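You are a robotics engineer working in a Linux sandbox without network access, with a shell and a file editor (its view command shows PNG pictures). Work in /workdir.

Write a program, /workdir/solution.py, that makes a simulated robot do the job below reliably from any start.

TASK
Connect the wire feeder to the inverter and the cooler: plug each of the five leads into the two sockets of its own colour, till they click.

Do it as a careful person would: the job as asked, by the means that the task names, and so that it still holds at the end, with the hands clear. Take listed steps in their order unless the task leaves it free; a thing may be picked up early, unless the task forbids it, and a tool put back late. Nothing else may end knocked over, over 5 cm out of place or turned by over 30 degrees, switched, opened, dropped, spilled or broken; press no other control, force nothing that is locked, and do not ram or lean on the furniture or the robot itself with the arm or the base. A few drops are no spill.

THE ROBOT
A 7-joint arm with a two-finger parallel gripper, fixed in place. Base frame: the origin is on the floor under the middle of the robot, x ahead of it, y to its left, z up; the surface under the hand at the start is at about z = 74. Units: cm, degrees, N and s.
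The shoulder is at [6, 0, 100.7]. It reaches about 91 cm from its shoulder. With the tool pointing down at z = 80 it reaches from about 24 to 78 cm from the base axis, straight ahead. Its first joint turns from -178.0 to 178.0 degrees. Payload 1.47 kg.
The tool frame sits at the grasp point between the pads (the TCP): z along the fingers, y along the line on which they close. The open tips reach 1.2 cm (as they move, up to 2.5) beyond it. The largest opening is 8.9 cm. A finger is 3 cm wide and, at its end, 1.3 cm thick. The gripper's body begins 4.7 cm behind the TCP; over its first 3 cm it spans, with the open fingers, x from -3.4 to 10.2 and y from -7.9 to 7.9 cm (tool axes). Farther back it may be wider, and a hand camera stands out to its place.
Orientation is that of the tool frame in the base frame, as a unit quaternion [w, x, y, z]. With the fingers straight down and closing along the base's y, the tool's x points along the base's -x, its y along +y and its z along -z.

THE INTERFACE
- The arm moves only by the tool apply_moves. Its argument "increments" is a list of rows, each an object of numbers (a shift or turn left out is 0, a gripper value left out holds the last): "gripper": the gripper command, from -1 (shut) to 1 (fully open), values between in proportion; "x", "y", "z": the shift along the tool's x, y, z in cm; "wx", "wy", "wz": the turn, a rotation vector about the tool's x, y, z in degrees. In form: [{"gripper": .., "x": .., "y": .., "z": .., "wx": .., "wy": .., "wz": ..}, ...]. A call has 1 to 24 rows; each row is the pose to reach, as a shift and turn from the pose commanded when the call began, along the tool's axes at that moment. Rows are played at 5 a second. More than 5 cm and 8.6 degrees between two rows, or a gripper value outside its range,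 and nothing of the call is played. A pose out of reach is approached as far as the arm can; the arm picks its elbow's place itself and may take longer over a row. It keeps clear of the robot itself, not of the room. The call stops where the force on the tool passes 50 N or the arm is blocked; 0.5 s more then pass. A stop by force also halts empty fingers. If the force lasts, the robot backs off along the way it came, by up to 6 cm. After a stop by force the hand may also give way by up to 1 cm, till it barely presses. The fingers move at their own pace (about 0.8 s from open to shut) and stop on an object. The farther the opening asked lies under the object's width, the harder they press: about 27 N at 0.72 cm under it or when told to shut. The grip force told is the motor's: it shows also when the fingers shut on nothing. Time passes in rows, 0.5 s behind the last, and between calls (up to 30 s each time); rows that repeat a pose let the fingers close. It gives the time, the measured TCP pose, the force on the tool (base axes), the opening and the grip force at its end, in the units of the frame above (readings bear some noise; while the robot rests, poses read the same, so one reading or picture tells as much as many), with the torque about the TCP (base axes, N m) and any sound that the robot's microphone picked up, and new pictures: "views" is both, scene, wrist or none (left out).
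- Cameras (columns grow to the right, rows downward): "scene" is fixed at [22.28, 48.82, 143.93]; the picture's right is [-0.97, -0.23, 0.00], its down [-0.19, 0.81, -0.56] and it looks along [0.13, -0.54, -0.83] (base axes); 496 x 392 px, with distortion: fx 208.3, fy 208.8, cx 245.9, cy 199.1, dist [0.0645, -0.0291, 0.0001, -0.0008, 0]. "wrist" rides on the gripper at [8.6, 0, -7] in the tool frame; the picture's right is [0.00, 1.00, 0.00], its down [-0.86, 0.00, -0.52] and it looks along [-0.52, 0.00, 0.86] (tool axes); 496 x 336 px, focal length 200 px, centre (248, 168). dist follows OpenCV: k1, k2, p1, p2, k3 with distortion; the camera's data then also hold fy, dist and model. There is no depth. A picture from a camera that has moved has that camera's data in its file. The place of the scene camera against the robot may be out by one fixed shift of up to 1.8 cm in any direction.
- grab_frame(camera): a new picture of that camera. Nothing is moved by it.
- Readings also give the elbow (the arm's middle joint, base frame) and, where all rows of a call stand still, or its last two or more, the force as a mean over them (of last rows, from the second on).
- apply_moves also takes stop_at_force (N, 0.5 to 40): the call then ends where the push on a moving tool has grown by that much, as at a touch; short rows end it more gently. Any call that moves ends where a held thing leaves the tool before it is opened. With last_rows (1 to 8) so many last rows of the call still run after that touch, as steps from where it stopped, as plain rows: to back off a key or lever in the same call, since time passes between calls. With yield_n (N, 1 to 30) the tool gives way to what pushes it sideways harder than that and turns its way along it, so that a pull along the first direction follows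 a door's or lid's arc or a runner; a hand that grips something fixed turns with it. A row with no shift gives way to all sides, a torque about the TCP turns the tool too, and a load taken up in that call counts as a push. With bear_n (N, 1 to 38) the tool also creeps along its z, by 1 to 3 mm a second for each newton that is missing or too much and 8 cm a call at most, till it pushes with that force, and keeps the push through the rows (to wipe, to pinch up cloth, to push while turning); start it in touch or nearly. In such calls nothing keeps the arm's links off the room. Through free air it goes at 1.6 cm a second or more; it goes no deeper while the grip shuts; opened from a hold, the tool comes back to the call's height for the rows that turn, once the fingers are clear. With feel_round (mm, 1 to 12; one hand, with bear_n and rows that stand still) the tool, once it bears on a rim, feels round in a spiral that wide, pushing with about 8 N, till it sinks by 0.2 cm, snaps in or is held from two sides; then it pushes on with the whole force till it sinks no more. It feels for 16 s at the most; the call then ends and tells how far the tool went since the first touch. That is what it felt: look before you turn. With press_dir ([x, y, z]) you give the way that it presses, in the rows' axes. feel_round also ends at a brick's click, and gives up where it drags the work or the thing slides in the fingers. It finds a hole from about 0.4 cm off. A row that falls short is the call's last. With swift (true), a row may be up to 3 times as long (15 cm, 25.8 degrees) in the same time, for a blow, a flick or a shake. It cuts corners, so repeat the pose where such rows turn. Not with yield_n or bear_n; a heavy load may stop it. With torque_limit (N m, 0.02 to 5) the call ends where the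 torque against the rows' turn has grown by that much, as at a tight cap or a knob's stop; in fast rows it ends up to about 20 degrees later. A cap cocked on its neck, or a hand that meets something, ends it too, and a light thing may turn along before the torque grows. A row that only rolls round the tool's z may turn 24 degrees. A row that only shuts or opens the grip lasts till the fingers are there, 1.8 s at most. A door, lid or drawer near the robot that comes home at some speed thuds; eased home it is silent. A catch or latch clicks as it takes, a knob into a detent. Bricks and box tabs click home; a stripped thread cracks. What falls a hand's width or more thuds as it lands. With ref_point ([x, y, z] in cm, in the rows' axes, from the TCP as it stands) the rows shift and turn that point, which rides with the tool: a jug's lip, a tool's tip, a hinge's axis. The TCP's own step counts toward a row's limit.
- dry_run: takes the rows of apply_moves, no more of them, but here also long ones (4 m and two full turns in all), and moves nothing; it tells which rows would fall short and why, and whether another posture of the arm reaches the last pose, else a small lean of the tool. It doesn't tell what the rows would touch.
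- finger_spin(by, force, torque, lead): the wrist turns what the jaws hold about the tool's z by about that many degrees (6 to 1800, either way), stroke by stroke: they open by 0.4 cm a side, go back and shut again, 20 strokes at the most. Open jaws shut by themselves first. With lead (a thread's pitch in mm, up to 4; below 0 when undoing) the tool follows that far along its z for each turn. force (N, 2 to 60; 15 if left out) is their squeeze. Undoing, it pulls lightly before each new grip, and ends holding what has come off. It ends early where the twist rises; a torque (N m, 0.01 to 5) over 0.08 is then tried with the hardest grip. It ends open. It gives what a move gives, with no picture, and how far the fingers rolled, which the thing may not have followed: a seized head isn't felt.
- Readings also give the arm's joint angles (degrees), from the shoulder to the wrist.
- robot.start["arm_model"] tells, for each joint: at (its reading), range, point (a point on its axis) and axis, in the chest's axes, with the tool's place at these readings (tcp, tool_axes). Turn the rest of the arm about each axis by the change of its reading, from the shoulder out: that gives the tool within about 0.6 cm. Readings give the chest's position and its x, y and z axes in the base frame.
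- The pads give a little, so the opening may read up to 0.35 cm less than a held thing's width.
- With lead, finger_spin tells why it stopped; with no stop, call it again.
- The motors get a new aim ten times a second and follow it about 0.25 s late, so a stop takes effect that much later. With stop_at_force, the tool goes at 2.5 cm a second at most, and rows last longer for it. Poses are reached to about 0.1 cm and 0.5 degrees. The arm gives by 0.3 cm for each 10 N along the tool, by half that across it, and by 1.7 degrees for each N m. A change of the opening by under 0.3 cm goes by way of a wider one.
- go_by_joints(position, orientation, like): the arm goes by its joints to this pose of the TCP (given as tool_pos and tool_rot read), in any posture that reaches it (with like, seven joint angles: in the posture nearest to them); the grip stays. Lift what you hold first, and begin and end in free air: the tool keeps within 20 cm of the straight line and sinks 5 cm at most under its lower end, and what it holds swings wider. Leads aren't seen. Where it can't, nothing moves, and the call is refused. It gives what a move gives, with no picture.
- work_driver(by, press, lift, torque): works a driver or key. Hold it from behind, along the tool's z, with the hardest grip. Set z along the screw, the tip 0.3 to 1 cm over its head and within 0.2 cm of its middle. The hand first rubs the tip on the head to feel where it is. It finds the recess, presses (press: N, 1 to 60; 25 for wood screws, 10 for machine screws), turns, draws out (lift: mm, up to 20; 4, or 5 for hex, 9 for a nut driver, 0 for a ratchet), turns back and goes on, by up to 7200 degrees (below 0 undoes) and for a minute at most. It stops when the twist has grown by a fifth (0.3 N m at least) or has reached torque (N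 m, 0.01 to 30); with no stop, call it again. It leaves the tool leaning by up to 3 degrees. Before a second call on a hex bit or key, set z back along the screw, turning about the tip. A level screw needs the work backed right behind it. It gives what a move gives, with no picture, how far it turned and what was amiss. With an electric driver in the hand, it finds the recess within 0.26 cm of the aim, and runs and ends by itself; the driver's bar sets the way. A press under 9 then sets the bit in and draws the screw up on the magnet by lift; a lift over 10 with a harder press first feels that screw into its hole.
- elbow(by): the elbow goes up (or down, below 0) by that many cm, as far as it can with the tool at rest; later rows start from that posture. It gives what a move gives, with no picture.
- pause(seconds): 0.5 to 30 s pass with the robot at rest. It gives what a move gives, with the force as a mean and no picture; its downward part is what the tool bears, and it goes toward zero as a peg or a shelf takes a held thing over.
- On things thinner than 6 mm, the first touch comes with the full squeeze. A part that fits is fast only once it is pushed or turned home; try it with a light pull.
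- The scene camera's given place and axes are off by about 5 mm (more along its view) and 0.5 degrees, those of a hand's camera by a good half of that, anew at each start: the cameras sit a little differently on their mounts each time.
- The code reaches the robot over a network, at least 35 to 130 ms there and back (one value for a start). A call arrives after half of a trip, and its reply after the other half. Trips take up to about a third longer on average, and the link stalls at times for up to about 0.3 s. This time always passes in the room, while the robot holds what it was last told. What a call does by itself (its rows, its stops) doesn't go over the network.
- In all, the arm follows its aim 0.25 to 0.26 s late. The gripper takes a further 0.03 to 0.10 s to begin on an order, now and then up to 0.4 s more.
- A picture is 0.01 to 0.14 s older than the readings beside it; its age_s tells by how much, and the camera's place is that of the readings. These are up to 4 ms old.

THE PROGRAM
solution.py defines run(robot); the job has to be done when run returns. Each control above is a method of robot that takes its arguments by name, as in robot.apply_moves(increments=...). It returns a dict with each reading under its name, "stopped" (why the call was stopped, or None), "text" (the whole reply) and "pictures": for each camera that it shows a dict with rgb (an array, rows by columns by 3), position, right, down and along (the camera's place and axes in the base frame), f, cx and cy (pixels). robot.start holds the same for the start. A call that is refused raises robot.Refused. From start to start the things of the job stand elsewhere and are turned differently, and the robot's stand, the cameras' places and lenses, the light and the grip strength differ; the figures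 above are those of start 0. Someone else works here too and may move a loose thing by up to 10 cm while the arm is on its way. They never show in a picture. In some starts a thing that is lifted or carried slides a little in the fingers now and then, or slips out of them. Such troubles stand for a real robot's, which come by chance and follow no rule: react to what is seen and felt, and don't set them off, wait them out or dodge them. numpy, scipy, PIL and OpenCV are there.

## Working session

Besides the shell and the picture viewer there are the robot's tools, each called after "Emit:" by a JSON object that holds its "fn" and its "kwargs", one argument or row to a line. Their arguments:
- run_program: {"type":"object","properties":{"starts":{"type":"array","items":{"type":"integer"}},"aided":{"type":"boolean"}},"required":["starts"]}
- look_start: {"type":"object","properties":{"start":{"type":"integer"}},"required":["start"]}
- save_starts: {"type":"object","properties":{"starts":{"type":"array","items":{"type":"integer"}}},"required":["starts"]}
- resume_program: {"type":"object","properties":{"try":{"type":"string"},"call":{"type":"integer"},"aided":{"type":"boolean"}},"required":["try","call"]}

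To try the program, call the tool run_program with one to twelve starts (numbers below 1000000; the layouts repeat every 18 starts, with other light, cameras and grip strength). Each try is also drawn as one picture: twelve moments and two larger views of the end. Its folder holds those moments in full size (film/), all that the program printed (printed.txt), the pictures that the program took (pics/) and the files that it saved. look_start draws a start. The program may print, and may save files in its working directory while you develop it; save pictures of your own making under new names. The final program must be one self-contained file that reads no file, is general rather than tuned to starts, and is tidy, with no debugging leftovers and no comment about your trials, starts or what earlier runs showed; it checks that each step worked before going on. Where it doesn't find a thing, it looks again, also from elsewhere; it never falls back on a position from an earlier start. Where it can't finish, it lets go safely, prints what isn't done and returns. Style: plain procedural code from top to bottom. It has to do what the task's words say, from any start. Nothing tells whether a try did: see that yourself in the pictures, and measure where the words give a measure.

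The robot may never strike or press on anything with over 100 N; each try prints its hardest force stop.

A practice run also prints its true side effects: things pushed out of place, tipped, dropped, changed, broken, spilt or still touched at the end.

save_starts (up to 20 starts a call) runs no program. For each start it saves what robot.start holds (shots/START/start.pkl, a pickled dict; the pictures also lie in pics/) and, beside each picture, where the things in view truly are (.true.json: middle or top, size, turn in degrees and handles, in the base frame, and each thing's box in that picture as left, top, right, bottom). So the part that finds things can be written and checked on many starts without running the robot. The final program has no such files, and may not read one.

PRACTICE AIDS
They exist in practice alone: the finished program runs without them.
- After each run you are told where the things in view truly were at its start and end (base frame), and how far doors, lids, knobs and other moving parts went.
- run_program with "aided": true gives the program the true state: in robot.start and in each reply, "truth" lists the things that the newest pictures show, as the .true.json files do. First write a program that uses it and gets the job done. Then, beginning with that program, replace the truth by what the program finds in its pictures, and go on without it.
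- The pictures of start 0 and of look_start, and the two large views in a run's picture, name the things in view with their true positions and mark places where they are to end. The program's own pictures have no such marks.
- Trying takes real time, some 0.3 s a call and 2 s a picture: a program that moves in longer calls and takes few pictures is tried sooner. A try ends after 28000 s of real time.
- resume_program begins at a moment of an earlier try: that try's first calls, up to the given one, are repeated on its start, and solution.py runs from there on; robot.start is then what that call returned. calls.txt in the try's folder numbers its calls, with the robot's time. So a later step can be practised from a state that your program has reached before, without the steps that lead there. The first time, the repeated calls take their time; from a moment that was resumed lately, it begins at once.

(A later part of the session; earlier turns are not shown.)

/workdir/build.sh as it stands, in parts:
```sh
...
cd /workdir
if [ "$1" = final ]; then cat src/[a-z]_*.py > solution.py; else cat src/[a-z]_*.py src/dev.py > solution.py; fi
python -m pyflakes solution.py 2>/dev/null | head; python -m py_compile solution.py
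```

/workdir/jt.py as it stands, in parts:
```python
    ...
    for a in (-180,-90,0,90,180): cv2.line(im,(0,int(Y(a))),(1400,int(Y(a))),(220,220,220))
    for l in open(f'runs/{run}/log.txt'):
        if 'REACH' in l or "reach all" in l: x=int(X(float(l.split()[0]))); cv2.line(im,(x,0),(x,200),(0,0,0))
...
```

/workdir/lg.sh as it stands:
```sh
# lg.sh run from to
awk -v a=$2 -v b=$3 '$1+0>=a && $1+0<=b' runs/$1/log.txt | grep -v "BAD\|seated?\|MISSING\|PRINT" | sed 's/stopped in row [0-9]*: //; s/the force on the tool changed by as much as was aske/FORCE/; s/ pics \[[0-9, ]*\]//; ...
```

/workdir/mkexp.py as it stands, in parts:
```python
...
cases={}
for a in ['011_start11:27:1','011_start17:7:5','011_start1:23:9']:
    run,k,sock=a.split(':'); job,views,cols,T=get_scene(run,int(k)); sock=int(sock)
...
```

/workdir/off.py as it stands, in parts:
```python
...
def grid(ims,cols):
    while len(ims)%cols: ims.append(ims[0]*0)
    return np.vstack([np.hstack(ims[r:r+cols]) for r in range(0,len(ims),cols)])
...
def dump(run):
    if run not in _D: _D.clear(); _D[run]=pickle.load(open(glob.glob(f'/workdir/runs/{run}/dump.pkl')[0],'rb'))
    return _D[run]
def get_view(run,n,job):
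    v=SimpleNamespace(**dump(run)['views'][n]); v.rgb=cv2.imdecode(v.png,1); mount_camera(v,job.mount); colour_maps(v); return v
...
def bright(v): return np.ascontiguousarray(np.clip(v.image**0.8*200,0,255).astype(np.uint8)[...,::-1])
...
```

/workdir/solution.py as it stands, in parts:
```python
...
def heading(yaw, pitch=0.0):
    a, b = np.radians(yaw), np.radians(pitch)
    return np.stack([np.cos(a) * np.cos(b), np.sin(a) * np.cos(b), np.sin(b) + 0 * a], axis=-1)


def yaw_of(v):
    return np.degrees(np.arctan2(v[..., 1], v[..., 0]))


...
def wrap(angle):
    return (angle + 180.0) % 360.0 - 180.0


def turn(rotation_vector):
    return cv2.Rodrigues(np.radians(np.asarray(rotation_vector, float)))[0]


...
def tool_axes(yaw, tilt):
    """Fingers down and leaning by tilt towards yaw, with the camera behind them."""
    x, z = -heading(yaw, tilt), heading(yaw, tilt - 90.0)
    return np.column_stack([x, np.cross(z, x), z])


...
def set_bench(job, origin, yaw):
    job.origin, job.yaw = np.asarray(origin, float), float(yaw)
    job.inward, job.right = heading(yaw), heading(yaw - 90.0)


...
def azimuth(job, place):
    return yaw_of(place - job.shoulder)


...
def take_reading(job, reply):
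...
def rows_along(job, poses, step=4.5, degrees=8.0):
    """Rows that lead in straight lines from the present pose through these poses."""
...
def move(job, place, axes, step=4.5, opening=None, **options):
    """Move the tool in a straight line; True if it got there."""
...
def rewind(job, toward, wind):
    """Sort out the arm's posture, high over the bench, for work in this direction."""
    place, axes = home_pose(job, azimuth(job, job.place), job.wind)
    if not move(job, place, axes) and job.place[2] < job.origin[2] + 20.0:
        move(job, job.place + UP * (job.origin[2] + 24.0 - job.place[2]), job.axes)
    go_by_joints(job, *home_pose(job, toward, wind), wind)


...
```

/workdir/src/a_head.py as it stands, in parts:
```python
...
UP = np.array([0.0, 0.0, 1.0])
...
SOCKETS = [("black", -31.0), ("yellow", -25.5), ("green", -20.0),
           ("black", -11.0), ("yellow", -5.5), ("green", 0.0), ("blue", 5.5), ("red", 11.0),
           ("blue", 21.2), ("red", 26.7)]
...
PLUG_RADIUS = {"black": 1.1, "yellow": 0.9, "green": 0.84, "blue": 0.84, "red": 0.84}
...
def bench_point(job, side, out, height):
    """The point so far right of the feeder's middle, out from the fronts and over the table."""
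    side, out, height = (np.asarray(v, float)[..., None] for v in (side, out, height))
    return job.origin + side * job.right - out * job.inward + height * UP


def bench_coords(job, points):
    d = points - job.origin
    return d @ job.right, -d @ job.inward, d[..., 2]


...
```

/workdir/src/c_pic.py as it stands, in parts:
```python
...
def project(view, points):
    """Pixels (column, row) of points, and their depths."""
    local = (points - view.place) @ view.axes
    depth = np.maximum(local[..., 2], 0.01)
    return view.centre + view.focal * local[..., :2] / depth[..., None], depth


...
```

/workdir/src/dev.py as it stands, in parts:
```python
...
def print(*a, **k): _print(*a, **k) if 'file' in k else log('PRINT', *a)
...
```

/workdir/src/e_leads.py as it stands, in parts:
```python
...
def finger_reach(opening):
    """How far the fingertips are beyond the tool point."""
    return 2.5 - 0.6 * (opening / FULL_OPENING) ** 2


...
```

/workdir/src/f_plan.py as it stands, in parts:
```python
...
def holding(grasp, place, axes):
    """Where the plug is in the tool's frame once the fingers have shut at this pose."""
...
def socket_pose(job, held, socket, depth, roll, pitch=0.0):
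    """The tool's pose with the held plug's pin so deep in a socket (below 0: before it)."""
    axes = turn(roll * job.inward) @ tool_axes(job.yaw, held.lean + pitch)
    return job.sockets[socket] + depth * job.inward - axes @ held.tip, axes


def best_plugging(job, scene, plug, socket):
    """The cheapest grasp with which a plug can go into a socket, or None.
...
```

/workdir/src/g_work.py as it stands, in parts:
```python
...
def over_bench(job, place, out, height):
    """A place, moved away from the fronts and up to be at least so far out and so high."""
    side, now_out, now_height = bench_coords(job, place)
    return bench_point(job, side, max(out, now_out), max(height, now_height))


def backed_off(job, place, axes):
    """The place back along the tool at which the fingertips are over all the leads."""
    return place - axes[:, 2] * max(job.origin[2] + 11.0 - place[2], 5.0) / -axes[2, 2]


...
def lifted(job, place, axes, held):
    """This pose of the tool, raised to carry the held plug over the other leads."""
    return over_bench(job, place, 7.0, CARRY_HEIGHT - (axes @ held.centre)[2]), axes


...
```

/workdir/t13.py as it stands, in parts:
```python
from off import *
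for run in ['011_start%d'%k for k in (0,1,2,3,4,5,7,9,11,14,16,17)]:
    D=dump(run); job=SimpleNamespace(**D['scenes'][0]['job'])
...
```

View /workdir/tmp/a.png

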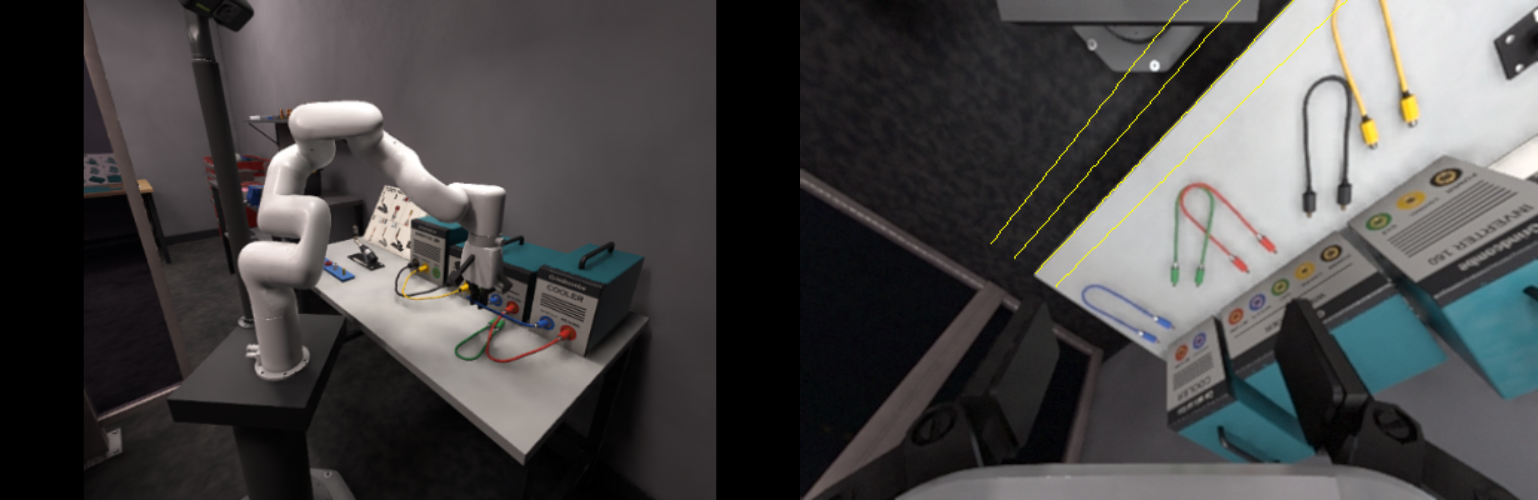

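```bash
cd /workdir && sh lg.sh 011_start17 120 245; OMP_NUM_THREADS=1 python - <<'EOF'
exec(open('/workdir/off.py').read())
D=dump('011_start17'); job=SimpleNamespace(**D['job'])
for x in D['track']:
    if 196<x[0]<228: print('%.1f'%x[0],np.array(bench_coords(job,np.array(x[1]))),x[3],x[4])
ns=[n for n,v in enumerate(D['views']) if v['clock']<215][-2:]+[n for n,v in enumerate(D['views']) if v['clock']>245][:2]
ims=[]
for n in ns:
    v=get_view('011_start17',n,job); im=bright(v); cv2.putText(im,'%.0f'%v.clock,(5,15),0,.5,(0,255,255),1); ims.append(im)
cv2.imwrite('tmp/a.png',grid(ims,2))
EOF
grep -c thud runs/011_*/log.txt; grep -h "pop\|limit" runs/011_*/log.txt | cut -c1-170
```

```text
 123.3 scene 2 plugged [2]
 123.3 == work green [ 1.3 12.8 1.1] y-64 p-7 s0.91 f0.86 n14 -> socket 5
 133.9 scene 3 plugged [2]
 133.9 green [ 1.3 12.8 1.1] y-64 p-8 s0.95 f0.87 n14 err [-0.2 0. -0.1 3. 1.4]
 133.9 plug_in cost 10.6 wind -1 open 2.8 body 1 roll -12.514693308271696 at [ 0.6 13.4 2.9]
 133.9 rewind -1
 152.6 . FORCE [ 0.4 13.5 4.5] F [-0.8, -0.6, 0.7] w 2.8
 156.7 !! TROUBLE no grip: the fingers stopped 1.7 cm short and 2.8 cm apart
 156.7 rewind 1
 175.7 scene 4 plugged [2]
 175.7 == work green [ 1.3 12.7 1.1] y-66 p-8 s0.95 f0.84 n14 -> socket 5
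 186.6 scene 5 plugged [2]
 186.6 green [ 1.3 12.7 1.1] y-65 p-8 s0.95 f0.86 n14 err [-0.2 0. -0.1 2.6 1.2]
 186.6 shifting cost 2.9 wind -1 open 1.8 body 0 roll None at [-5. 15.7 3.2]
 186.6 rewind -1
 207.7 took 0.6 firm False lean 8 short -0.07
 207.7 spot [ 1.2 22.4 3.2]
 224.8 rewind 1
 226.6 . None thud [ 0.9 22.1 35.8] F [-0.9, 0.5, 0.2] w 1.8
 243.9 scene 6 plugged [2]
 243.9 == work green [-8.4 12.7 1.1] y-5 p2 s0.90 f0.89 n6 -> socket 5
196.4 [-5.55 20.77 36.  ] [-0.2, 0.4, -0.2] 8.88
198.3 [-5.02 15.99 12.84] [0.4, 0.6, -1.0] 8.88
199.2 [-5.02 15.56 11.14] [0.9, 0.8, -0.1] 8.88
200.1 [-5.03 15.61 11.13] [-0.1, 0.2, -0.6] 8.88
201.7 [-5.02 15.61 11.13] [-0.5, 0.0, 0.4] 1.8
205.5 [-4.97 15.52  3.12] [0.5, 0.5, 0.3] 1.8
206.7 [-4.99 15.53  3.11] [0.0, 0.3, 0.6] 0.6
207.7 [-4.99 15.52  3.11] [0.0, -0.4, -0.3] 0.6
212.8 [-5.   15.41 10.11] [0.0, -0.2, -0.4] 0.6
217.3 [ 1.09 22.41  9.89] [3.5, 3.3, -0.2] 0.6
220.6 [ 1.24 22.43  3.26] [2.1, 2.9, 0.6] 0.6
221.6 [ 1.21 22.44  3.31] [2.5, 2.4, 0.5] 0.6
222.6 [ 1.28 22.43  3.3 ] [1.6, 1.3, 0.0] 1.85
224.0 [ 1.35 22.42 10.89] [1.4, 2.2, -1.2] 1.85
224.8 [ 1.06 22.32 14.2 ] [1.2, 2.1, -1.5] 1.85
226.6 [ 0.93 22.05 35.83] [-0.9, 0.5, 0.2] 1.8
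runs/011_start0/log.txt:0
runs/011_start1/log.txt:1
runs/011_start11/log.txt:0
runs/011_start14/log.txt:0
runs/011_start16/log.txt:1
runs/011_start17/log.txt:2
runs/011_start2/log.txt:1
runs/011_start3/log.txt:0
runs/011_start4/log.txt:0
runs/011_start5/log.txt:0
runs/011_start7/log.txt:0
runs/011_start9/log.txt:0
 817.1      . stopped in row 1: the force on the tool passed its limit at 50 N (the    [-6.7 19.   3.5] F [0.3, -0.9, -0.6] w 1.49
1081.8      . stopped in row 3: the force on the tool passed its limit at 56 N (the    [14.6 16.4 15.6] F [0.5, -4.1, 1.7] w 5.47
```

View /workdir/tmp/a.png

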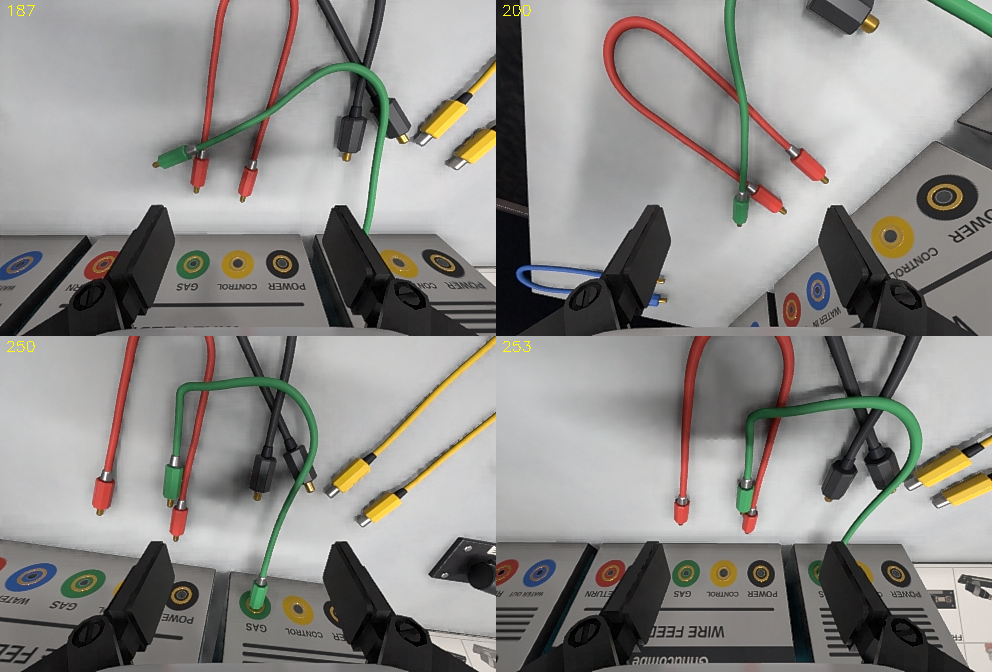

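```bash
cd /workdir && cat > gs.py <<'EOF'
# outcome of each grasp against its cost
import re,glob,sys
rows=[]
for f in sorted(glob.glob(f'runs/{sys.argv[1]}/log.txt')):
    cur=None
    for l in open(f):
        m=re.search(r'(plug_in|shifting|parking) cost ([\d.]+) wind (-?\d) open ([\d.]+) body (\d)',l)
        if m: cur=dict(run=f.split('/')[1],t=float(l.split()[0]),kind=m[1],cost=float(m[2]),open=float(m[4]),body=int(m[5]),out='ok',short=None); rows.append(cur)
        elif cur and '== ' in l: cur=None
        elif cur and 'took' in l: cur['short']=float(l.split()[-1])
        elif cur and 'TROUBLE' in l: cur['out']=l.split('TROUBLE ')[1].strip()[:34]
import collections
for body in (1,0):
  for lo,hi in ((0,1),(1,2),(2,3),(3,5),(5,8),(8,11),(11,99)):
    r=[x for x in rows if lo<=x['cost']<hi and x['body']==body]
    print('body' if body else 'cable',lo,hi,len(r),dict(collections.Counter(x['out'][:14] for x in r)))
if len(sys.argv)>2:
  for x in rows:
    if x['out']!='ok' and x['cost']<float(sys.argv[2]): print(*x.values())
EOF
python gs.py '011_*' 6; grep -B4 thud runs/011_start{1,16,2}/log.txt | cut -c9-140
```

```text
body 0 1 35 {'ok': 28, "the arm doesn'": 3, "it doesn't cli": 3, 'the grip is po': 1}
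body 1 2 27 {'ok': 18, "the arm doesn'": 2, 'it slipped out': 1, 'the lead is he': 4, "it doesn't cli": 1, 'the grip is po': 1}
body 2 3 13 {'ok': 11, 'no grip: the f': 1, 'the lead is he': 1}
body 3 5 32 {'ok': 23, 'the grip is po': 3, 'no grip: the f': 3, "the arm doesn'": 2, "it doesn't cli": 1}
body 5 8 12 {'no grip: the f': 1, 'the grip is po': 3, "it doesn't cli": 1, 'ok': 7}
body 8 11 15 {'no grip: the f': 4, 'ok': 4, "the arm doesn'": 2, "it doesn't cli": 2, 'it slipped out': 1, 'the grip is po': 2}
body 11 99 8 {'ok': 1, 'the grip is po': 2, "the arm doesn'": 2, 'no grip: the f': 2, 'it slipped out': 1}
cable 0 1 0 {}
cable 1 2 3 {'ok': 3}
cable 2 3 12 {'ok': 12}
cable 3 5 10 {'ok': 10}
cable 5 8 3 {'ok': 3}
cable 8 11 1 {'no grip: the f': 1}
cable 11 99 2 {'ok': 1, 'it slipped out': 1}
011_start0 378.7 plug_in 5.2 2.8 1 no grip: the fingers stopped 1.8 c None
011_start1 518.9 plug_in 1.4 2.8 1 the arm doesn't reach all the way None
011_start1 695.4 plug_in 0.7 2.8 1 the arm doesn't reach all the way None
011_start11 114.8 plug_in 4.2 3.4 1 the grip is poor 0.59
011_start11 169.0 plug_in 3.8 3.3 1 the grip is poor 0.57
011_start11 916.4 plug_in 0.6 2.9 1 the arm doesn't reach all the way None
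011_start11 1259.1 plug_in 0.4 3.1 1 the arm doesn't reach all the way None
011_start14 477.6 plug_in 1.0 2.8 1 it slipped out of the fingers 0.71
011_start14 517.4 plug_in 2.4 2.8 1 no grip: the fingers stopped 0.5 c None
011_start16 149.9 plug_in 4.1 2.8 1 no grip: the fingers stopped 1.2 c None
011_start16 272.7 plug_in 4.9 2.8 1 the grip is poor 0.57
011_start17 255.1 plug_in 1.9 2.8 1 the arm doesn't reach all the way None
011_start17 286.4 plug_in 4.9 2.8 1 the arm doesn't reach all the way None
011_start3 51.5 plug_in 0.2 2.8 1 it doesn't click -0.06
011_start3 279.4 plug_in 1.2 3.3 1 the lead is held back on the way -0.1
011_start3 858.3 plug_in 3.1 3.6 1 it doesn't click -0.01
011_start3 999.0 plug_in 1.5 3.3 1 the lead is held back on the way 0.1
011_start3 1181.2 plug_in 0.0 2.8 1 it doesn't click 0.0
011_start3 1292.1 plug_in 0.4 2.8 1 it doesn't click 0.26
011_start3 1406.8 plug_in 1.4 2.8 1 it doesn't click -0.02
011_start4 747.6 plug_in 3.3 2.9 1 the arm doesn't reach all the way None
011_start7 176.5 plug_in 4.8 2.8 1 no grip: the fingers stopped 2.0 c None
011_start7 564.5 plug_in 4.0 2.8 1 no grip: the fingers stopped 1.1 c None
011_start9 462.3 plug_in 2.0 3.3 1 the lead is held back on the way -0.04
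011_start9 518.4 plug_in 1.3 3.3 1 the grip is poor 0.48
011_start9 571.4 plug_in 1.6 3.3 1 the lead is held back on the way 0.0
011_start9 627.4 plug_in 1.5 3.3 1 the lead is held back on the way 0.02
011_start9 735.0 plug_in 0.4 3.3 1 the grip is poor 0.65
_start1/log.txt- 280.5      . stopped in row 6: the force on the tool changed by as much as was aske   [-17.7  16.7   3.3] F [0.7, 0
_start1/log.txt- 282.6   took 0.63 firm False lean 18 short 0.49
_start1/log.txt- 282.6   spot [-7.9 25.4  2.8]
_start1/log.txt- 301.8   rewind 1
_start1/log.txt: 303.4      . None thud  [-8.4 28.  36.1] F [-0.2, 0.7, -0.6] w 1.98

_start16/log.txt- 749.4     yellow [-27.8  11.9   1. ] y55 p-2 s0.97 f0.89 n14 err [-0.1 -0.1 -0.1 -0.2 -0.1]
_start16/log.txt- 749.4   shifting cost 2.2 wind 1 open 1.6 body 0 roll None at [-23.7  14.8   2.8]
_start16/log.txt- 762.4   took 0.48 firm False lean 2 short -0.09
_start16/log.txt- 762.4   spot [-22.   16.3   2.8]
_start16/log.txt: 778.4      . None thud  [-24.1  11.8  21.1] F [0.9, 0.0, 0.5] w 8.85

_start2/log.txt- 416.1   spot [-10.6  22.2   2.7]
_start2/log.txt- 430.6      . stopped in row 4: the force on the tool changed by as much as was aske   [-10.5  22.2   2.9] F [1.1, 1
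_start2/log.txt- 434.8 !! TROUBLE it doesn't click
_start2/log.txt- 434.8   rewind 1
_start2/log.txt: 436.3      . None thud  [-10.   22.   35.9] F [-0.1, -0.1, 0.1] w 2.76
```

```bash
cd /workdir && cat > gv.py <<'EOF'
# gv.py run:t ... -> hover picture and a close view with the planned fingertips
from off import *
import re
ims=[]
for a in sys.argv[1:]:
    run,t=a.split(':'); t=float(t); D=dump(run)
    l=[l for l in open(f'runs/{run}/log.txt') if re.search('(plug_in|shifting|parking) cost',l) and abs(float(l.split()[0])-t)<1.1][-1]
    at=np.array(re.search(r'at \[(.*?)\]',l)[1].split(),float); op=float(re.search(r'open ([\d.]+)',l)[1])
    e=[s for s in D['scenes'] if s['clock']<=t+1][-1]; job=SimpleNamespace(**e['job'])
    n=e['views'][-1]+1; hv=get_view(run,n,job); place=bench_point(job,*at); ax=hv.tool_axes; row=[]
    for v in (hv,get_view(run,n-1,job)):
        im=bright(v); c,d=project(v,place+2*ax[:,2]); r=int(6*v.focal/d); K=240/(2*r)
        M=np.float32([[K,0,120-K*c[0]],[0,K,120-K*c[1]]]); im=cv2.warpAffine(im,M,(240,240),flags=cv2.INTER_CUBIC)
        for sd in (-1,1):
            q=np.array([[-1.5,sd*op/2,2.45],[1.5,sd*op/2,2.45],[1.5,sd*(op/2+1.3),2.45],[-1.5,sd*(op/2+1.3),2.45]])
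            p=project(v,place+q@ax.T)[0]*K+M[:,2]; cv2.polylines(im,[p.astype(np.int32)],True,(255,255,0),1)
        row.append(im)
    im=np.hstack(row); cv2.putText(im,a[4:]+' '+re.search(r'cost [\d.]+',l)[0],(3,14),0,.45,(255,0,255),1); ims.append(im)
cv2.imwrite('tmp/a.png',grid(ims,3))
EOF
python gv.py 011_start11:114.8 011_start14:477.6 011_start14:517.4 011_start9:518.4 011_start9:735 011_start7:176.5 011_start7:564.5 011_start16:149.9 011_start16:272.7 011_start0:378.7 011_start17:133.9 011_start3:760.6
```

```text
(no output)
```

View /workdir/tmp/a.png

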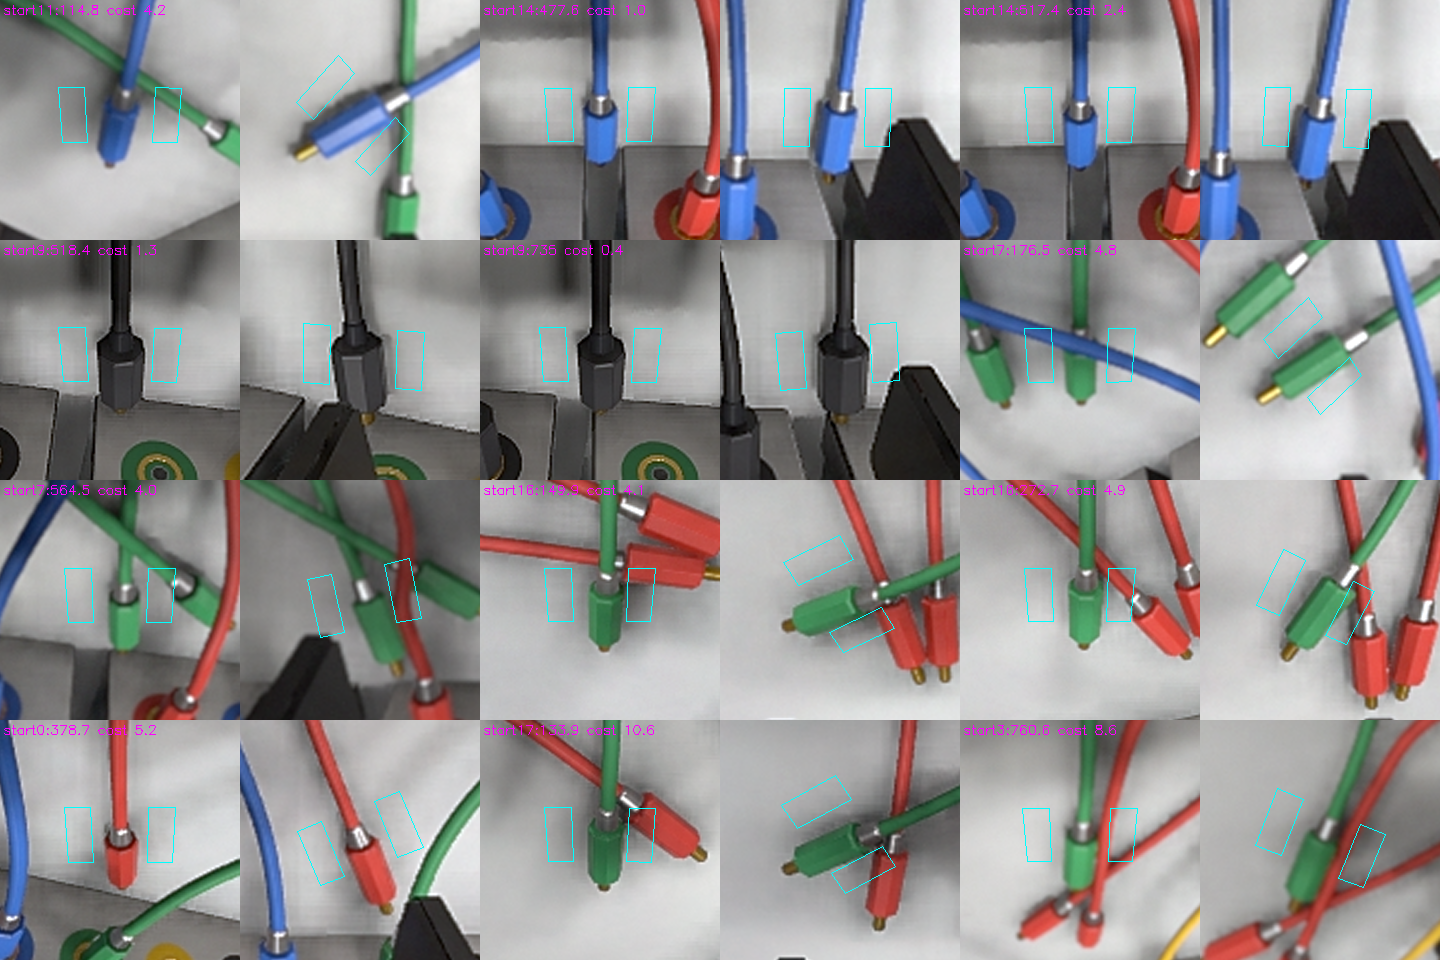

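```bash
cd /workdir && cat > kn.py <<'EOF'
from off import *
import re
def seated(job,k):
    r=PLUG_RADIUS[SOCKETS[k][0]]; a=np.radians(np.arange(0,360,20))
    return np.array([job.sockets[k]-o*job.inward+rr*(np.cos(b)*job.right+np.sin(b)*UP) for o,rr in [(o,r) for o in np.arange(0.2,3.9,.3)]+[(4.3,.5),(4.9,.5),(6,.35),(7,.35)] for b in a])
for run in sorted(glob.glob('runs/011_*')):
    run=run[5:]; D=dump(run); L=open(f'runs/{run}/log.txt').read().split('\n')
    for i,l in enumerate(L):
        if not re.search('(plug_in|shifting) cost',l): continue
        t=float(l.split()[0]); at=np.array(re.search(r'at \[(.*?)\]',l)[1].split(),float); op=float(re.search(r'open ([\d.]+)',l)[1])
        e=[s for s in D['scenes'] if s['clock']<=t+.1][-1]; job=SimpleNamespace(**e['job'])
        nx=[x for x in L[i+1:i+9] if 'took' in x or 'TROUBLE' in x]
        if not nx or not job.plugged or not re.search('took|no grip',nx[0]): continue
        short=float(nx[0].split()[-1]) if 'took' in nx[0] else float(re.search(r'stopped (-?[\d.]+)',nx[0])[1])
        ax=D['views'][e['views'][-1]+1]['tool_axes']; place=bench_point(job,*at)-max(short,0)*ax[:,2]
        P=np.vstack([seated(job,k) for k in job.plugged]); x,y,z=((P-place)@ax).T
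        ft,bs=finger_reach(op)-z,np.abs(y)-op/2
        d=np.minimum(1.9-np.abs(x),np.interp(ft,(2.5,4.5,7),(0,2.8,4))-np.abs(bs)); k=d.argmax()
        if d[k]>-1: print(run,t,'short %.2f depth %.2f x %.1f beside %.1f from tip %.1f'%(short,d[k],x[k],bs[k],ft[k]))
EOF
python kn.py
```

```text
011_start0 378.7 short 1.80 depth -0.27 x -2.1 beside -0.3 from tip 1.4
011_start0 421.4 short 3.60 depth -0.01 x -0.4 beside -0.0 from tip 0.5
011_start0 505.1 short 0.38 depth -0.97 x -2.9 beside 1.7 from tip 3.0
011_start0 555.6 short 0.39 depth -0.83 x -2.7 beside 1.3 from tip 2.9
011_start11 584.8 short 0.20 depth 0.39 x 1.4 beside 2.3 from tip 4.4
011_start14 477.6 short 0.71 depth -0.09 x 1.7 beside 3.0 from tip 4.7
011_start14 517.4 short 0.50 depth 0.02 x 1.8 beside 3.0 from tip 5.0
011_start14 559.8 short -0.02 depth -0.65 x -1.8 beside 3.7 from tip 5.0
011_start16 797.8 short 2.60 depth -0.25 x -2.1 beside 0.2 from tip 1.2
011_start2 970.8 short 4.00 depth -0.36 x -2.3 beside 0.3 from tip -0.6
011_start4 255.5 short 0.10 depth -0.23 x -0.4 beside 3.1 from tip 4.6
011_start7 231.6 short 0.08 depth -0.54 x -2.4 beside 1.1 from tip 3.2
```

```bash
cd /workdir && sh lg.sh 011_start9 455 770 | grep -v "^[ 0-9.]* scene\|rewind" | cut -c1-130; sh lg.sh 011_start3 45 151 | cut -c1-130| head -14;  sh lg.sh 011_start3 279 322 | cut -c1-130
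```

```text
 462.3 black [-18.8 3.3 1.1] y15 p-1 s0.96 f0.79 n14 err [-0.3 -0. -0. 0.2 1.2]
 462.3 plug_in cost 2.0 wind 1 open 3.3 body 1 roll 2.114305075055904 at [-18.5 4.4 3. ]
 474.8 took 2.23 firm True lean 21 short -0.04
 483.7 . FORCE [-11. 6.9 8.3] F [-3.7, 0.0, -0.7] w 2.23
 483.7 spot [-15.8 9.1 2.9]
 497.2 !! TROUBLE the lead is held back on the way
 508.5 == work black [-17.4 3.3 1.3] y11 p-2 s0.94 f0.73 n14 -> socket 3
 518.4 black [-17.4 3.3 1.2] y10 p-3 s0.93 f0.75 n14 err [-0.2 -0. -0. -0.6 1.2]
 518.4 plug_in cost 1.3 wind 1 open 3.3 body 1 roll 2.114305075055904 at [-17.2 4.3 2.9]
 529.3 . FORCE [-17.2 4.4 3.4] F [-1.7, 0.3, -0.1] w 3.3
 531.5 took 2.28 firm False lean 21 short 0.48
 531.5 spot [-14.4 10.6 2.8]
 544.6 . FORCE [-14.4 10.5 3.4] F [1.7, 1.3, 0.0] w 2.28
 548.9 !! TROUBLE the grip is poor
 560.4 == work black [-17. 4. 1.3] y11 p-3 s0.90 f0.75 n14 -> socket 3
 571.4 black [-17. 4. 1.2] y11 p-2 s0.92 f0.80 n14 err [-0.3 0. -0. -0.2 0.5]
 571.4 plug_in cost 1.6 wind 1 open 3.3 body 1 roll 2.114305075055904 at [-16.8 5.1 2.9]
 583.9 took 2.33 firm True lean 21 short 0.00
 591.8 . FORCE [-11. 6.9 8.1] F [-1.6, 1.0, -0.3] w 2.29
 591.8 spot [-15.5 10.6 2.8]
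 602.0 . FORCE [-15.5 10.5 2.9] F [0.6, -0.6, -0.3] w 2.29
 606.5 !! TROUBLE the lead is held back on the way
 616.5 == work black [-18. 4.2 1.3] y16 p-3 s0.83 f0.74 n14 -> socket 3
 627.4 black [-17.9 4.3 1.2] y15 p-4 s0.87 f0.78 n14 err [-0.4 -0. -0. -0.3 0.6]
 627.4 plug_in cost 1.5 wind 1 open 3.3 body 1 roll 2.114305075055904 at [-17.7 5.3 2.9]
 640.3 took 2.34 firm True lean 21 short 0.02
 648.7 . FORCE [-11. 6.9 8.1] F [-3.2, 0.3, 0.5] w 2.34
 648.7 spot [-14.9 9.1 2.8]
 659.1 . FORCE [-15. 9.1 2.9] F [1.6, 0.3, 0.6] w 2.27
 663.6 !! TROUBLE the lead is held back on the way
 675.0 == work green [18.3 14.5 1.1] y-52 p5 s0.85 f0.86 n14 -> socket 2
 684.9 green [18.3 14.5 1.1] y-51 p4 s0.90 f0.82 n14 err [-0.2 0. -0.1 0.8 -5. ]
 684.9 green [15.9 12.5 0.9] y-17 p-2 s0.71 f0.75 n14 err [-0.3 -0. -0. -0.3 0.1]
 684.9 shifting cost 3.4 wind 1 open 1.8 body 0 roll None at [10.5 20.6 2.6]
 698.6 took 0.57 firm False lean -4 short -0.02
 698.6 spot [ 9.1 23.9 2.6]
 709.4 . FORCE [ 9.1 23.8 2.9] F [0.0, -0.4, 0.3] w 0.64
 725.7 == work black [-16.6 3.4 1.3] y7 p-2 s0.90 f0.74 n14 -> socket 3
 735.0 black [-16.6 3.3 1.2] y7 p-2 s0.95 f0.79 n14 err [-0.3 -0.1 -0. -0. 0.5]
 735.0 plug_in cost 0.4 wind 1 open 3.3 body 1 roll 2.114305075055904 at [-16.4 4.4 2.9]
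 746.4 . FORCE [-16.3 4.6 3.5] F [1.0, 0.1, -0.1] w 3.26
 748.6 took 2.27 firm False lean 21 short 0.65
 748.6 spot [-15.1 9.2 2.8]
 760.0 . FORCE [-15.1 9.2 3.6] F [1.4, -1.0, 0.1] w 2.27
 764.2 !! TROUBLE the grip is poor
 51.5 scene 1 plugged []
 51.5 red [ 4.1 14.6 0.8] y-7 p0 s0.98 f0.87 n14 err [-0.2 -0. -0. 0. 0. ]
 51.5 red [-1.8 13.9 0.8] y-7 p0 s0.98 f0.86 n14 err [-0.2 -0.1 -0. -0.1 0. ]
 51.5 plug_in cost 0.2 wind 1 open 2.8 body 1 roll 0.0 at [ 4. 15.9 3. ]
 64.2 took 1.69 firm True lean 21 short -0.06
 80.7 . None REACH [26.7 5.2 7.2] F [-0.5, 0.8, -0.6] w 1.69 [-175, -86, 90, 78, 106, 84, 106]
 94.0 . None REACH [26.5 4.9 7.2] F [-0.5, 0.0, 0.8] w 1.66 [-175, -86, 90, 78, 106, 84, 106]
 97.0 . None REACH [26.7 6.1 7.3] F [-0.5, -0.4, 0.3] w 1.66 [-175, -86, 90, 79, 104, 86, 106]
 97.8 . None REACH [26.6 5.9 7.4] F [0.5, -0.4, -0.5] w 1.66 [-175, -86, 90, 78, 103, 86, 106]
 98.7 . None REACH [26.6 5.9 7.4] F [1.0, -0.3, -0.7] w 1.66 [-175, -87, 89, 78, 104, 87, 106]
 99.5 . None REACH [26.6 5.9 7.4] F [-0.5, 0.2, -0.1] w 1.66 [-175, -87, 89, 78, 104, 87, 106]
 113.0 . None REACH [26.5 5.7 7.4] F [-0.2, 0.6, -0.5] w 1.66 [-175, -86, 89, 78, 104, 87, 106]
 125.9 . None REACH [26.7 3.7 6.7] F [-9.5, 1.6, 0.8] w 1.67 [-176, -87, 92, 79, 112, 83, 105]
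 129.8 pushed False tip err [-0.24, -0.91, -0.07]
 279.4 scene 7 plugged [1, 4]
 279.4 black [-15.9 11.8 1.1] y-14 p0 s0.91 f0.69 n14 err [-0.3 -0.1 -0.1 0.6 0. ]
 279.4 black [-10.2 13.4 1.1] y-16 p0 s0.59 f0.45 n14 err [-0.3 -0.1 -0.1 -0.8 0. ]
 279.4 plug_in cost 1.2 wind -1 open 3.3 body 1 roll -0.0 at [-16.4 13.5 3. ]
 279.4 rewind -1
 298.0 . FORCE [-16.3 13.3 2.9] F [0.3, 0.3, 0.9] w 3.28
 300.1 took 2.25 firm True lean 22 short -0.10
 310.4 . FORCE [-30. 8.4 9.8] F [0.6, -3.5, -1.8] w 2.23
 310.4 spot [-24.9 16.9 3. ]
 314.7 . FORCE [-28.4 10.3 10. ] F [2.7, -3.3, -2.2] w 2.23
 317.3 . FORCE [-28.4 10.3 6. ] F [0.0, -1.6, 0.6] w 2.23
 321.2 !! TROUBLE the lead is held back on the way
 321.2 rewind 1
```

```bash
cd /workdir && cat > mkexp.py <<'EOF'
from off import *
benches={}
for k in (11,14,4,3):
    D=dump('011_start%d'%k); job=SimpleNamespace(**D['job'])
    benches[k]=dict(origin=job.origin.tolist(),yaw=job.yaw,sockets=job.sockets.tolist())
src=''.join(open(f).read() for f in sorted(glob.glob('src/[a-g]_*.py')))
src+='''
B=%r
import sys,re
def run(robot):
    job = SimpleNamespace(robot=robot, arm=robot.start["arm_model"], chest=np.array(robot.start["chest position"]), mount=np.zeros(6), heard=[],failed_grasps=[],plugged=set())
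    job.shoulder = job.chest + job.arm["point"][0]
    take_reading(job, robot.start)
    T=[t for t in robot.start['truth'] if 'plug' in t['name']]
    b=B[KEY(T)]; set_bench(job,b['origin'],b['yaw']); job.sockets=np.array(b['sockets'])
    rng=np.random.default_rng(1); out=open('log.txt','w')
    scene=SimpleNamespace(matter=np.zeros((0,3)),labels=np.zeros(0))
    n=0
    while n<28:
        sock=int(rng.integers(10)); s=np.clip(SOCKETS[sock][1]+rng.uniform(-28,28),-33,31); o=rng.uniform(6,21); y=rng.uniform(-25,25)
        plug=SimpleNamespace(colour='red',centre=bench_point(job,s,o,0.84),direction=heading(job.yaw+y)); plug.cable=plug.centre-np.outer([3,5],plug.direction)
        g=best_plugging(job,scene,plug,sock)
        if g is None: continue
        n+=1
        held=holding(g,g.place,g.axes); front,axes=socket_pose(job,held,sock,-3.5,g.roll)
        hover=backed_off(job,g.place,g.axes); above=over_bench(job,hover,12,13)
        poses=[(hover,g.axes),(g.place,g.axes),lifted(job,g.place,g.axes,held),lifted(job,front,axes,held),socket_pose(job,held,sock,2.0,g.roll)]
        res=[]
        def test():
            t=robot.dry_run(increments=rows_along(job,poses,100,45))['text']
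            m=re.search(r'row (\\d+): (joint \\d|\\w+ \\w+ \\w+)',t)
            res.append('ok' if 'fall short' not in t else (m[1]+':'+m[2].replace('joint ','j') if m else t[:60])); return res[-1]=='ok'
        az=azimuth(job,above)
        for via in (0,1):
            rewind(job,az,g.wind)
            if via:
                p=job.shoulder+37*heading(az); p[2]=job.origin[2]+21
                move(job,p,tool_axes(az+25*g.wind,0)@turn([0,0,0]) if 0 else turn(18*heading(az+90))@tool_axes(az+25*g.wind,0))
                j2=job.reply['joint angles'][1]
            move(job,above,g.axes)
            test()
            try:
                take_reading(job,robot.elbow(by=-3)); test()
            except robot.Refused: res.append('ref')
        print('r %%2.0f az %%3.0f wt %%3.0f | az %%3.0f wt %%3.0f w %%2d j2 %%3.0f'%%(np.linalg.norm((g.place-job.shoulder)[:2]),az,g.wind*wrap(yaw_of(g.axes[:,1])-90-azimuth(job,g.place)),azimuth(job,front),g.wind*wrap(job.yaw-azimuth(job,front)),g.wind,j2),*res,file=out,flush=True)
''' % benches
keys={k:np.mean([t['centre'] for t in dump('011_start%d'%k)['views'][0]['truth'] if 'plug' in t['name']],0).tolist() for k in benches}
src+='\nKEYS=%r\ndef KEY(T):\n    m=np.mean([t["centre"] for t in T],0); return min(KEYS,key=lambda k:np.linalg.norm(m-KEYS[k]))\n'%keys
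open('solution.py','w').write(src); print(keys)
EOF
OMP_NUM_THREADS=1 python mkexp.py
```

```text
{11: [45.839999999999996, 31.22, 74.87999999999998], 14: [51.79, 19.43, 74.88999999999999], 4: [47.07, -23.109999999999996, 74.87999999999998], 3: [53.44000000000001, -14.930000000000001, 74.91999999999999]}
```

Emit:
{"fn": "run_program", "kwargs": {
  "starts": [11,14,4,3],
  "aided": true
}}

```text
start 11: the program crashed; ended at 244 s after 151 calls; force stops 0; side effects: none; picture: runs/013_start11/film.png
truly, at the start (base frame, cm): yellow control lead middle [12.9, 41.7, 74.5]; yellow plug middle [19.5, 51.8, 74.9], turned -48.0 degrees; yellow plug middle [23.5, 47.4, 74.9], turned -47.0 degrees; black power lead middle [31.3, 35.0, 74.6]; black plug middle [38.3, 44.6, 75.1], turned -50.0 degrees; black plug middle [42.1, 40.0, 75.1], turned -50.0 degrees; red water hose middle [34.7, 17.5, 74.5]; red plug middle [39.8, 28.3, 74.8], turned -40.0 degrees; red plug middle [44.4, 24.5, 74.8], turned -40.0 degrees; green gas hose middle [52.0, 13.9, 74.5]; green plug middle [56.4, 25.0, 74.8], turned -36.0 degrees; green plug middle [61.3, 21.5, 74.8], turned -36.0 degrees; blue water hose middle [59.4, 5.4, 74.5]; blue plug middle [64.2, 16.4, 74.8], turned -38.0 degrees; blue plug middle [68.9, 12.7, 74.8], turned -38.0 degrees
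truly, at the end (base frame, cm): yellow control lead middle [12.9, 41.7, 74.5]; yellow plug middle [19.5, 51.8, 74.9], turned -48.0 degrees; yellow plug middle [23.5, 47.4, 74.9], turned -47.0 degrees; black power lead middle [31.3, 35.0, 74.6]; black plug middle [38.3, 44.6, 75.1], turned -50.0 degrees; black plug middle [42.1, 40.0, 75.1], turned -50.0 degrees; red water hose middle [34.7, 17.5, 74.5]; red plug middle [39.8, 28.3, 74.8], turned -40.0 degrees; red plug middle [44.4, 24.5, 74.8], turned -40.0 degrees; green gas hose middle [52.0, 13.9, 74.5]; green plug middle [56.4, 25.0, 74.8], turned -36.0 degrees; green plug middle [61.3, 21.5, 74.8], turned -36.0 degrees; blue water hose middle [59.4, 5.4, 74.5]; blue plug middle [64.2, 16.4, 74.8], turned -38.0 degrees; blue plug middle [68.9, 12.7, 74.8], turned -38.0 degrees
Traceback (most recent call last):
  File "solution.py", line 203, in go_by_joints
    take_reading(job, job.robot.go_by_joints(
                      ~~~~~~~~~~~~~~~~~~~~~~^
Refused: it found no way there; nothing moved

During handling of the above exception, another exception occurred:

Traceback (most recent call last):
  File "solution.py", line 1167, in run
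    rewind(job,az,g.wind)
    ~~~~~~^^^^^^^^^^^^^^^
  File "solution.py", line 222, in rewind
    go_by_joints(job, *home_pose(job, toward, wind), wind)
    ~~~~~~~~~~~~^^^^^^^^^^^^^^^^^^^^^^^^^^^^^^^^^^^^^^^^^^
  File "solution.py", line 207, in go_by_joints
    raise Trouble(f"the arm can't change its posture: {refusal}")
<run_path>.Trouble: the arm can't change its posture: it found no way there; nothing moved

start 14: the program ran to its end; ended at 596 s after 364 calls; force stops 0; side effects: none; picture: runs/013_start14/film.png
truly, at the start (base frame, cm): yellow control lead middle [33.5, 30.3, 74.5]; yellow plug middle [36.5, 41.8, 74.9], turned -28.0 degrees; yellow plug middle [41.8, 39.0, 74.9], turned -28.0 degrees; black power lead middle [37.8, 16.1, 75.0]; black plug middle [37.7, 27.6, 75.1], turned -15.0 degrees; black plug middle [41.7, 27.4, 75.2], turned -6.0 degrees; red water hose middle [42.3, 12.7, 74.5]; red plug middle [51.6, 20.1, 74.8], turned -65.0 degrees; red plug middle [53.4, 16.3, 74.8], turned -57.0 degrees; green gas hose middle [46.0, 4.9, 74.5]; green plug middle [55.9, 11.7, 74.8], turned -70.0 degrees; green plug middle [58.0, 6.0, 74.8], turned -70.0 degrees; blue water hose middle [64.4, -7.6, 74.5]; blue plug middle [68.1, 3.8, 74.8], turned -32.0 degrees; blue plug middle [73.2, 0.6, 74.8], turned -32.0 degrees
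truly, at the end (base frame, cm): yellow control lead middle [33.5, 30.3, 74.5]; yellow plug middle [36.5, 41.8, 74.9], turned -28.0 degrees; yellow plug middle [41.8, 39.0, 74.9], turned -28.0 degrees; black power lead middle [37.8, 16.1, 75.0]; black plug middle [37.7, 27.6, 75.1], turned -15.0 degrees; black plug middle [41.7, 27.4, 75.2], turned -6.0 degrees; red water hose middle [42.3, 12.7, 74.5]; red plug middle [51.6, 20.1, 74.8], turned -65.0 degrees; red plug middle [53.4, 16.3, 74.8], turned -57.0 degrees; green gas hose middle [46.0, 4.9, 74.5]; green plug middle [55.9, 11.7, 74.8], turned -70.0 degrees; green plug middle [58.0, 6.0, 74.8], turned -70.0 degrees; blue water hose middle [64.4, -7.6, 74.5]; blue plug middle [68.1, 3.8, 74.8], turned -32.0 degrees; blue plug middle [73.2, 0.6, 74.8], turned -32.0 degrees; blue peg board middle [3.6, 53.8, 75.3], turned -45.0 degrees

start 4: the program ran to its end; ended at 542 s after 364 calls; force stops 0; side effects: none; picture: runs/013_start4/film.png
truly, at the start (base frame, cm): yellow control lead middle [33.2, 9.5, 74.5]; yellow plug middle [44.2, 5.4, 74.9], turned -123.0 degrees; yellow plug middle [42.8, 3.1, 74.9], turned -111.0 degrees; black power lead middle [38.0, -3.7, 74.6]; black plug middle [49.4, -7.5, 75.1], turned -122.0 degrees; black plug middle [46.1, -12.5, 75.1], turned -123.0 degrees; red water hose middle [41.4, -25.4, 74.5]; red plug middle [51.3, -18.7, 74.8], turned -71.0 degrees; red plug middle [53.3, -24.4, 74.8], turned -71.0 degrees; green gas hose middle [31.7, -36.5, 74.5]; green plug middle [43.7, -36.7, 74.8], turned -105.0 degrees; green plug middle [42.1, -42.4, 74.8], turned -105.0 degrees; blue water hose middle [39.1, -42.6, 74.8]; blue plug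 middle [50.4, -46.1, 74.8], turned -120.0 degrees; blue plug middle [47.4, -51.3, 74.8], turned -120.0 degrees
truly, at the end (base frame, cm): yellow control lead middle [33.2, 9.5, 74.5]; yellow plug middle [44.2, 5.4, 74.9], turned -123.0 degrees; yellow plug middle [42.8, 3.1, 74.9], turned -111.0 degrees; black power lead middle [38.0, -3.7, 74.6]; black plug middle [49.4, -7.5, 75.1], turned -122.0 degrees; black plug middle [46.1, -12.5, 75.1], turned -123.0 degrees; red water hose middle [41.4, -25.4, 74.5]; red plug middle [51.3, -18.7, 74.8], turned -71.0 degrees; red plug middle [53.3, -24.4, 74.8], turned -71.0 degrees; green gas hose middle [31.7, -36.5, 74.5]; green plug middle [43.7, -36.7, 74.8], turned -105.0 degrees; green plug middle [42.1, -42.4, 74.8], turned -105.0 degrees; blue water hose middle [39.1, -42.6, 74.8]; blue plug middle [50.4, -46.1, 74.8], turned -120.0 degrees; blue plug middle [47.4, -51.3, 74.8], turned -120.0 degrees; brass tip holder middle [35.6, 23.0, 76.5], turned -90.0 degrees

start 3: the program ran to its end; ended at 588 s after 364 calls; force stops 0; side effects: none; picture: runs/013_start3/film.png
truly, at the start (base frame, cm): yellow control lead middle [42.1, 10.9, 74.5]; yellow plug middle [53.6, 14.5, 74.9], turned -87.0 degrees; yellow plug middle [53.9, 8.5, 74.9], turned -87.0 degrees; black power lead middle [45.1, 2.0, 74.6]; black plug middle [57.0, 1.9, 75.1], turned -105.0 degrees; black plug middle [55.5, -3.9, 75.1], turned -105.0 degrees; red water hose middle [42.9, -13.7, 74.5]; red plug middle [54.8, -12.2, 74.8], turned -97.0 degrees; red plug middle [54.1, -18.2, 74.8], turned -97.0 degrees; green gas hose middle [40.4, -34.8, 74.8]; green plug middle [48.1, -25.6, 74.8], turned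 -53.0 degrees; green plug middle [50.9, -29.5, 74.9], turned -50.0 degrees; blue water hose middle [45.0, -34.3, 75.3]; blue plug middle [54.1, -41.6, 75.0], turned -141.0 degrees; blue plug middle [52.4, -43.2, 74.9], turned -128.0 degrees
truly, at the end (base frame, cm): yellow control lead middle [42.1, 10.9, 74.5]; yellow plug middle [53.6, 14.5, 74.9], turned -87.0 degrees; yellow plug middle [53.9, 8.5, 74.9], turned -87.0 degrees; black power lead middle [45.1, 2.0, 74.6]; black plug middle [57.0, 1.9, 75.1], turned -105.0 degrees; black plug middle [55.5, -3.9, 75.1], turned -105.0 degrees; red water hose middle [42.9, -13.7, 74.5]; green gas hose middle [40.4, -34.8, 74.8]; green plug middle [48.1, -25.6, 74.8], turned -53.0 degrees; blue water hose middle [45.0, -34.3, 75.3]; blue peg board middle [45.6, 45.5, 75.3], turned -90.0 degrees; leaflet middle [85.5, 44.5, 87.3], turned -90.0 degrees
```

```bash
cd /workdir && for r in runs/013*; do echo $r $(wc -l < $r/log.txt); grep -v "ok ok ok ok" $r/log.txt; done
```

```text
runs/013_start11 11
runs/013_start14 28
runs/013_start3 28
runs/013_start4 28
r 34 az  17 wt -15 | az  -5 wt   5 w  1 j2  -3 1:the arm would 1:the arm would 1:the arm would 1:the arm would
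```

```bash
cd /workdir && tail -3 runs/013_start11/log.txt; tail -5 runs/013_start11/calls.txt; cat runs/013_start4/log.txt | awk '{print $2,$4,$6,$9,$11,$13,$15}' | head -30 | tr '\n' ';'
```

```text
r 57 az   5 wt  19 | az  28 wt  17 w  1 j2  -3 ok ok ok ok
r 43 az  65 wt  13 | az  67 wt  22 w -1 j2  -4 ok ok ok ok
r 45 az  59 wt -14 | az  28 wt  17 w  1 j2  -3 ok ok ok ok
146 240.5 s apply_moves
147 240.6 s dry_run
148 242.3 s elbow
149 242.4 s dry_run
150 244.3 s apply_moves
62 -48 68 -23 23 1 -3;41 -22 36 -28 28 1 -4;45 -11 22 -5 5 1 -4;46 -30 42 -23 23 1 -4;44 6 10 2 2 -1 -3;42 4 8 -16 16 1 -3;32 12 -10 9 9 -1 -4;41 -25 13 -5 5 1 -3;66 -57 36 -38 38 1 -4;34 -11 -15 2 2 -1 -4;38 -15 12 -38 38 1 -3;45 -40 54 -49 49 1 -4;34 17 -15 -5 5 1 -3;42 -37 18 -28 28 1 -3;48 -47 30 -28 28 1 -4;69 -53 31 -45 45 1 -4;40 -40 36 -5 5 1 -3;56 -39 43 -45 45 1 -3;47 -30 14 -5 5 1 -3;55 -56 76 -38 38 1 -3;54 -57 50 -45 45 1 -3;45 -6 -13 2 2 -1 -3;49 -52 57 -23 23 1 -3;50 -49 32 -49 49 1 -4;39 -33 15 -45 45 1 -3;56 -46 53 -45 45 1 -4;54 -35 21 -38 38 1 -3;44 8 1 2 2 -1 -4;
```

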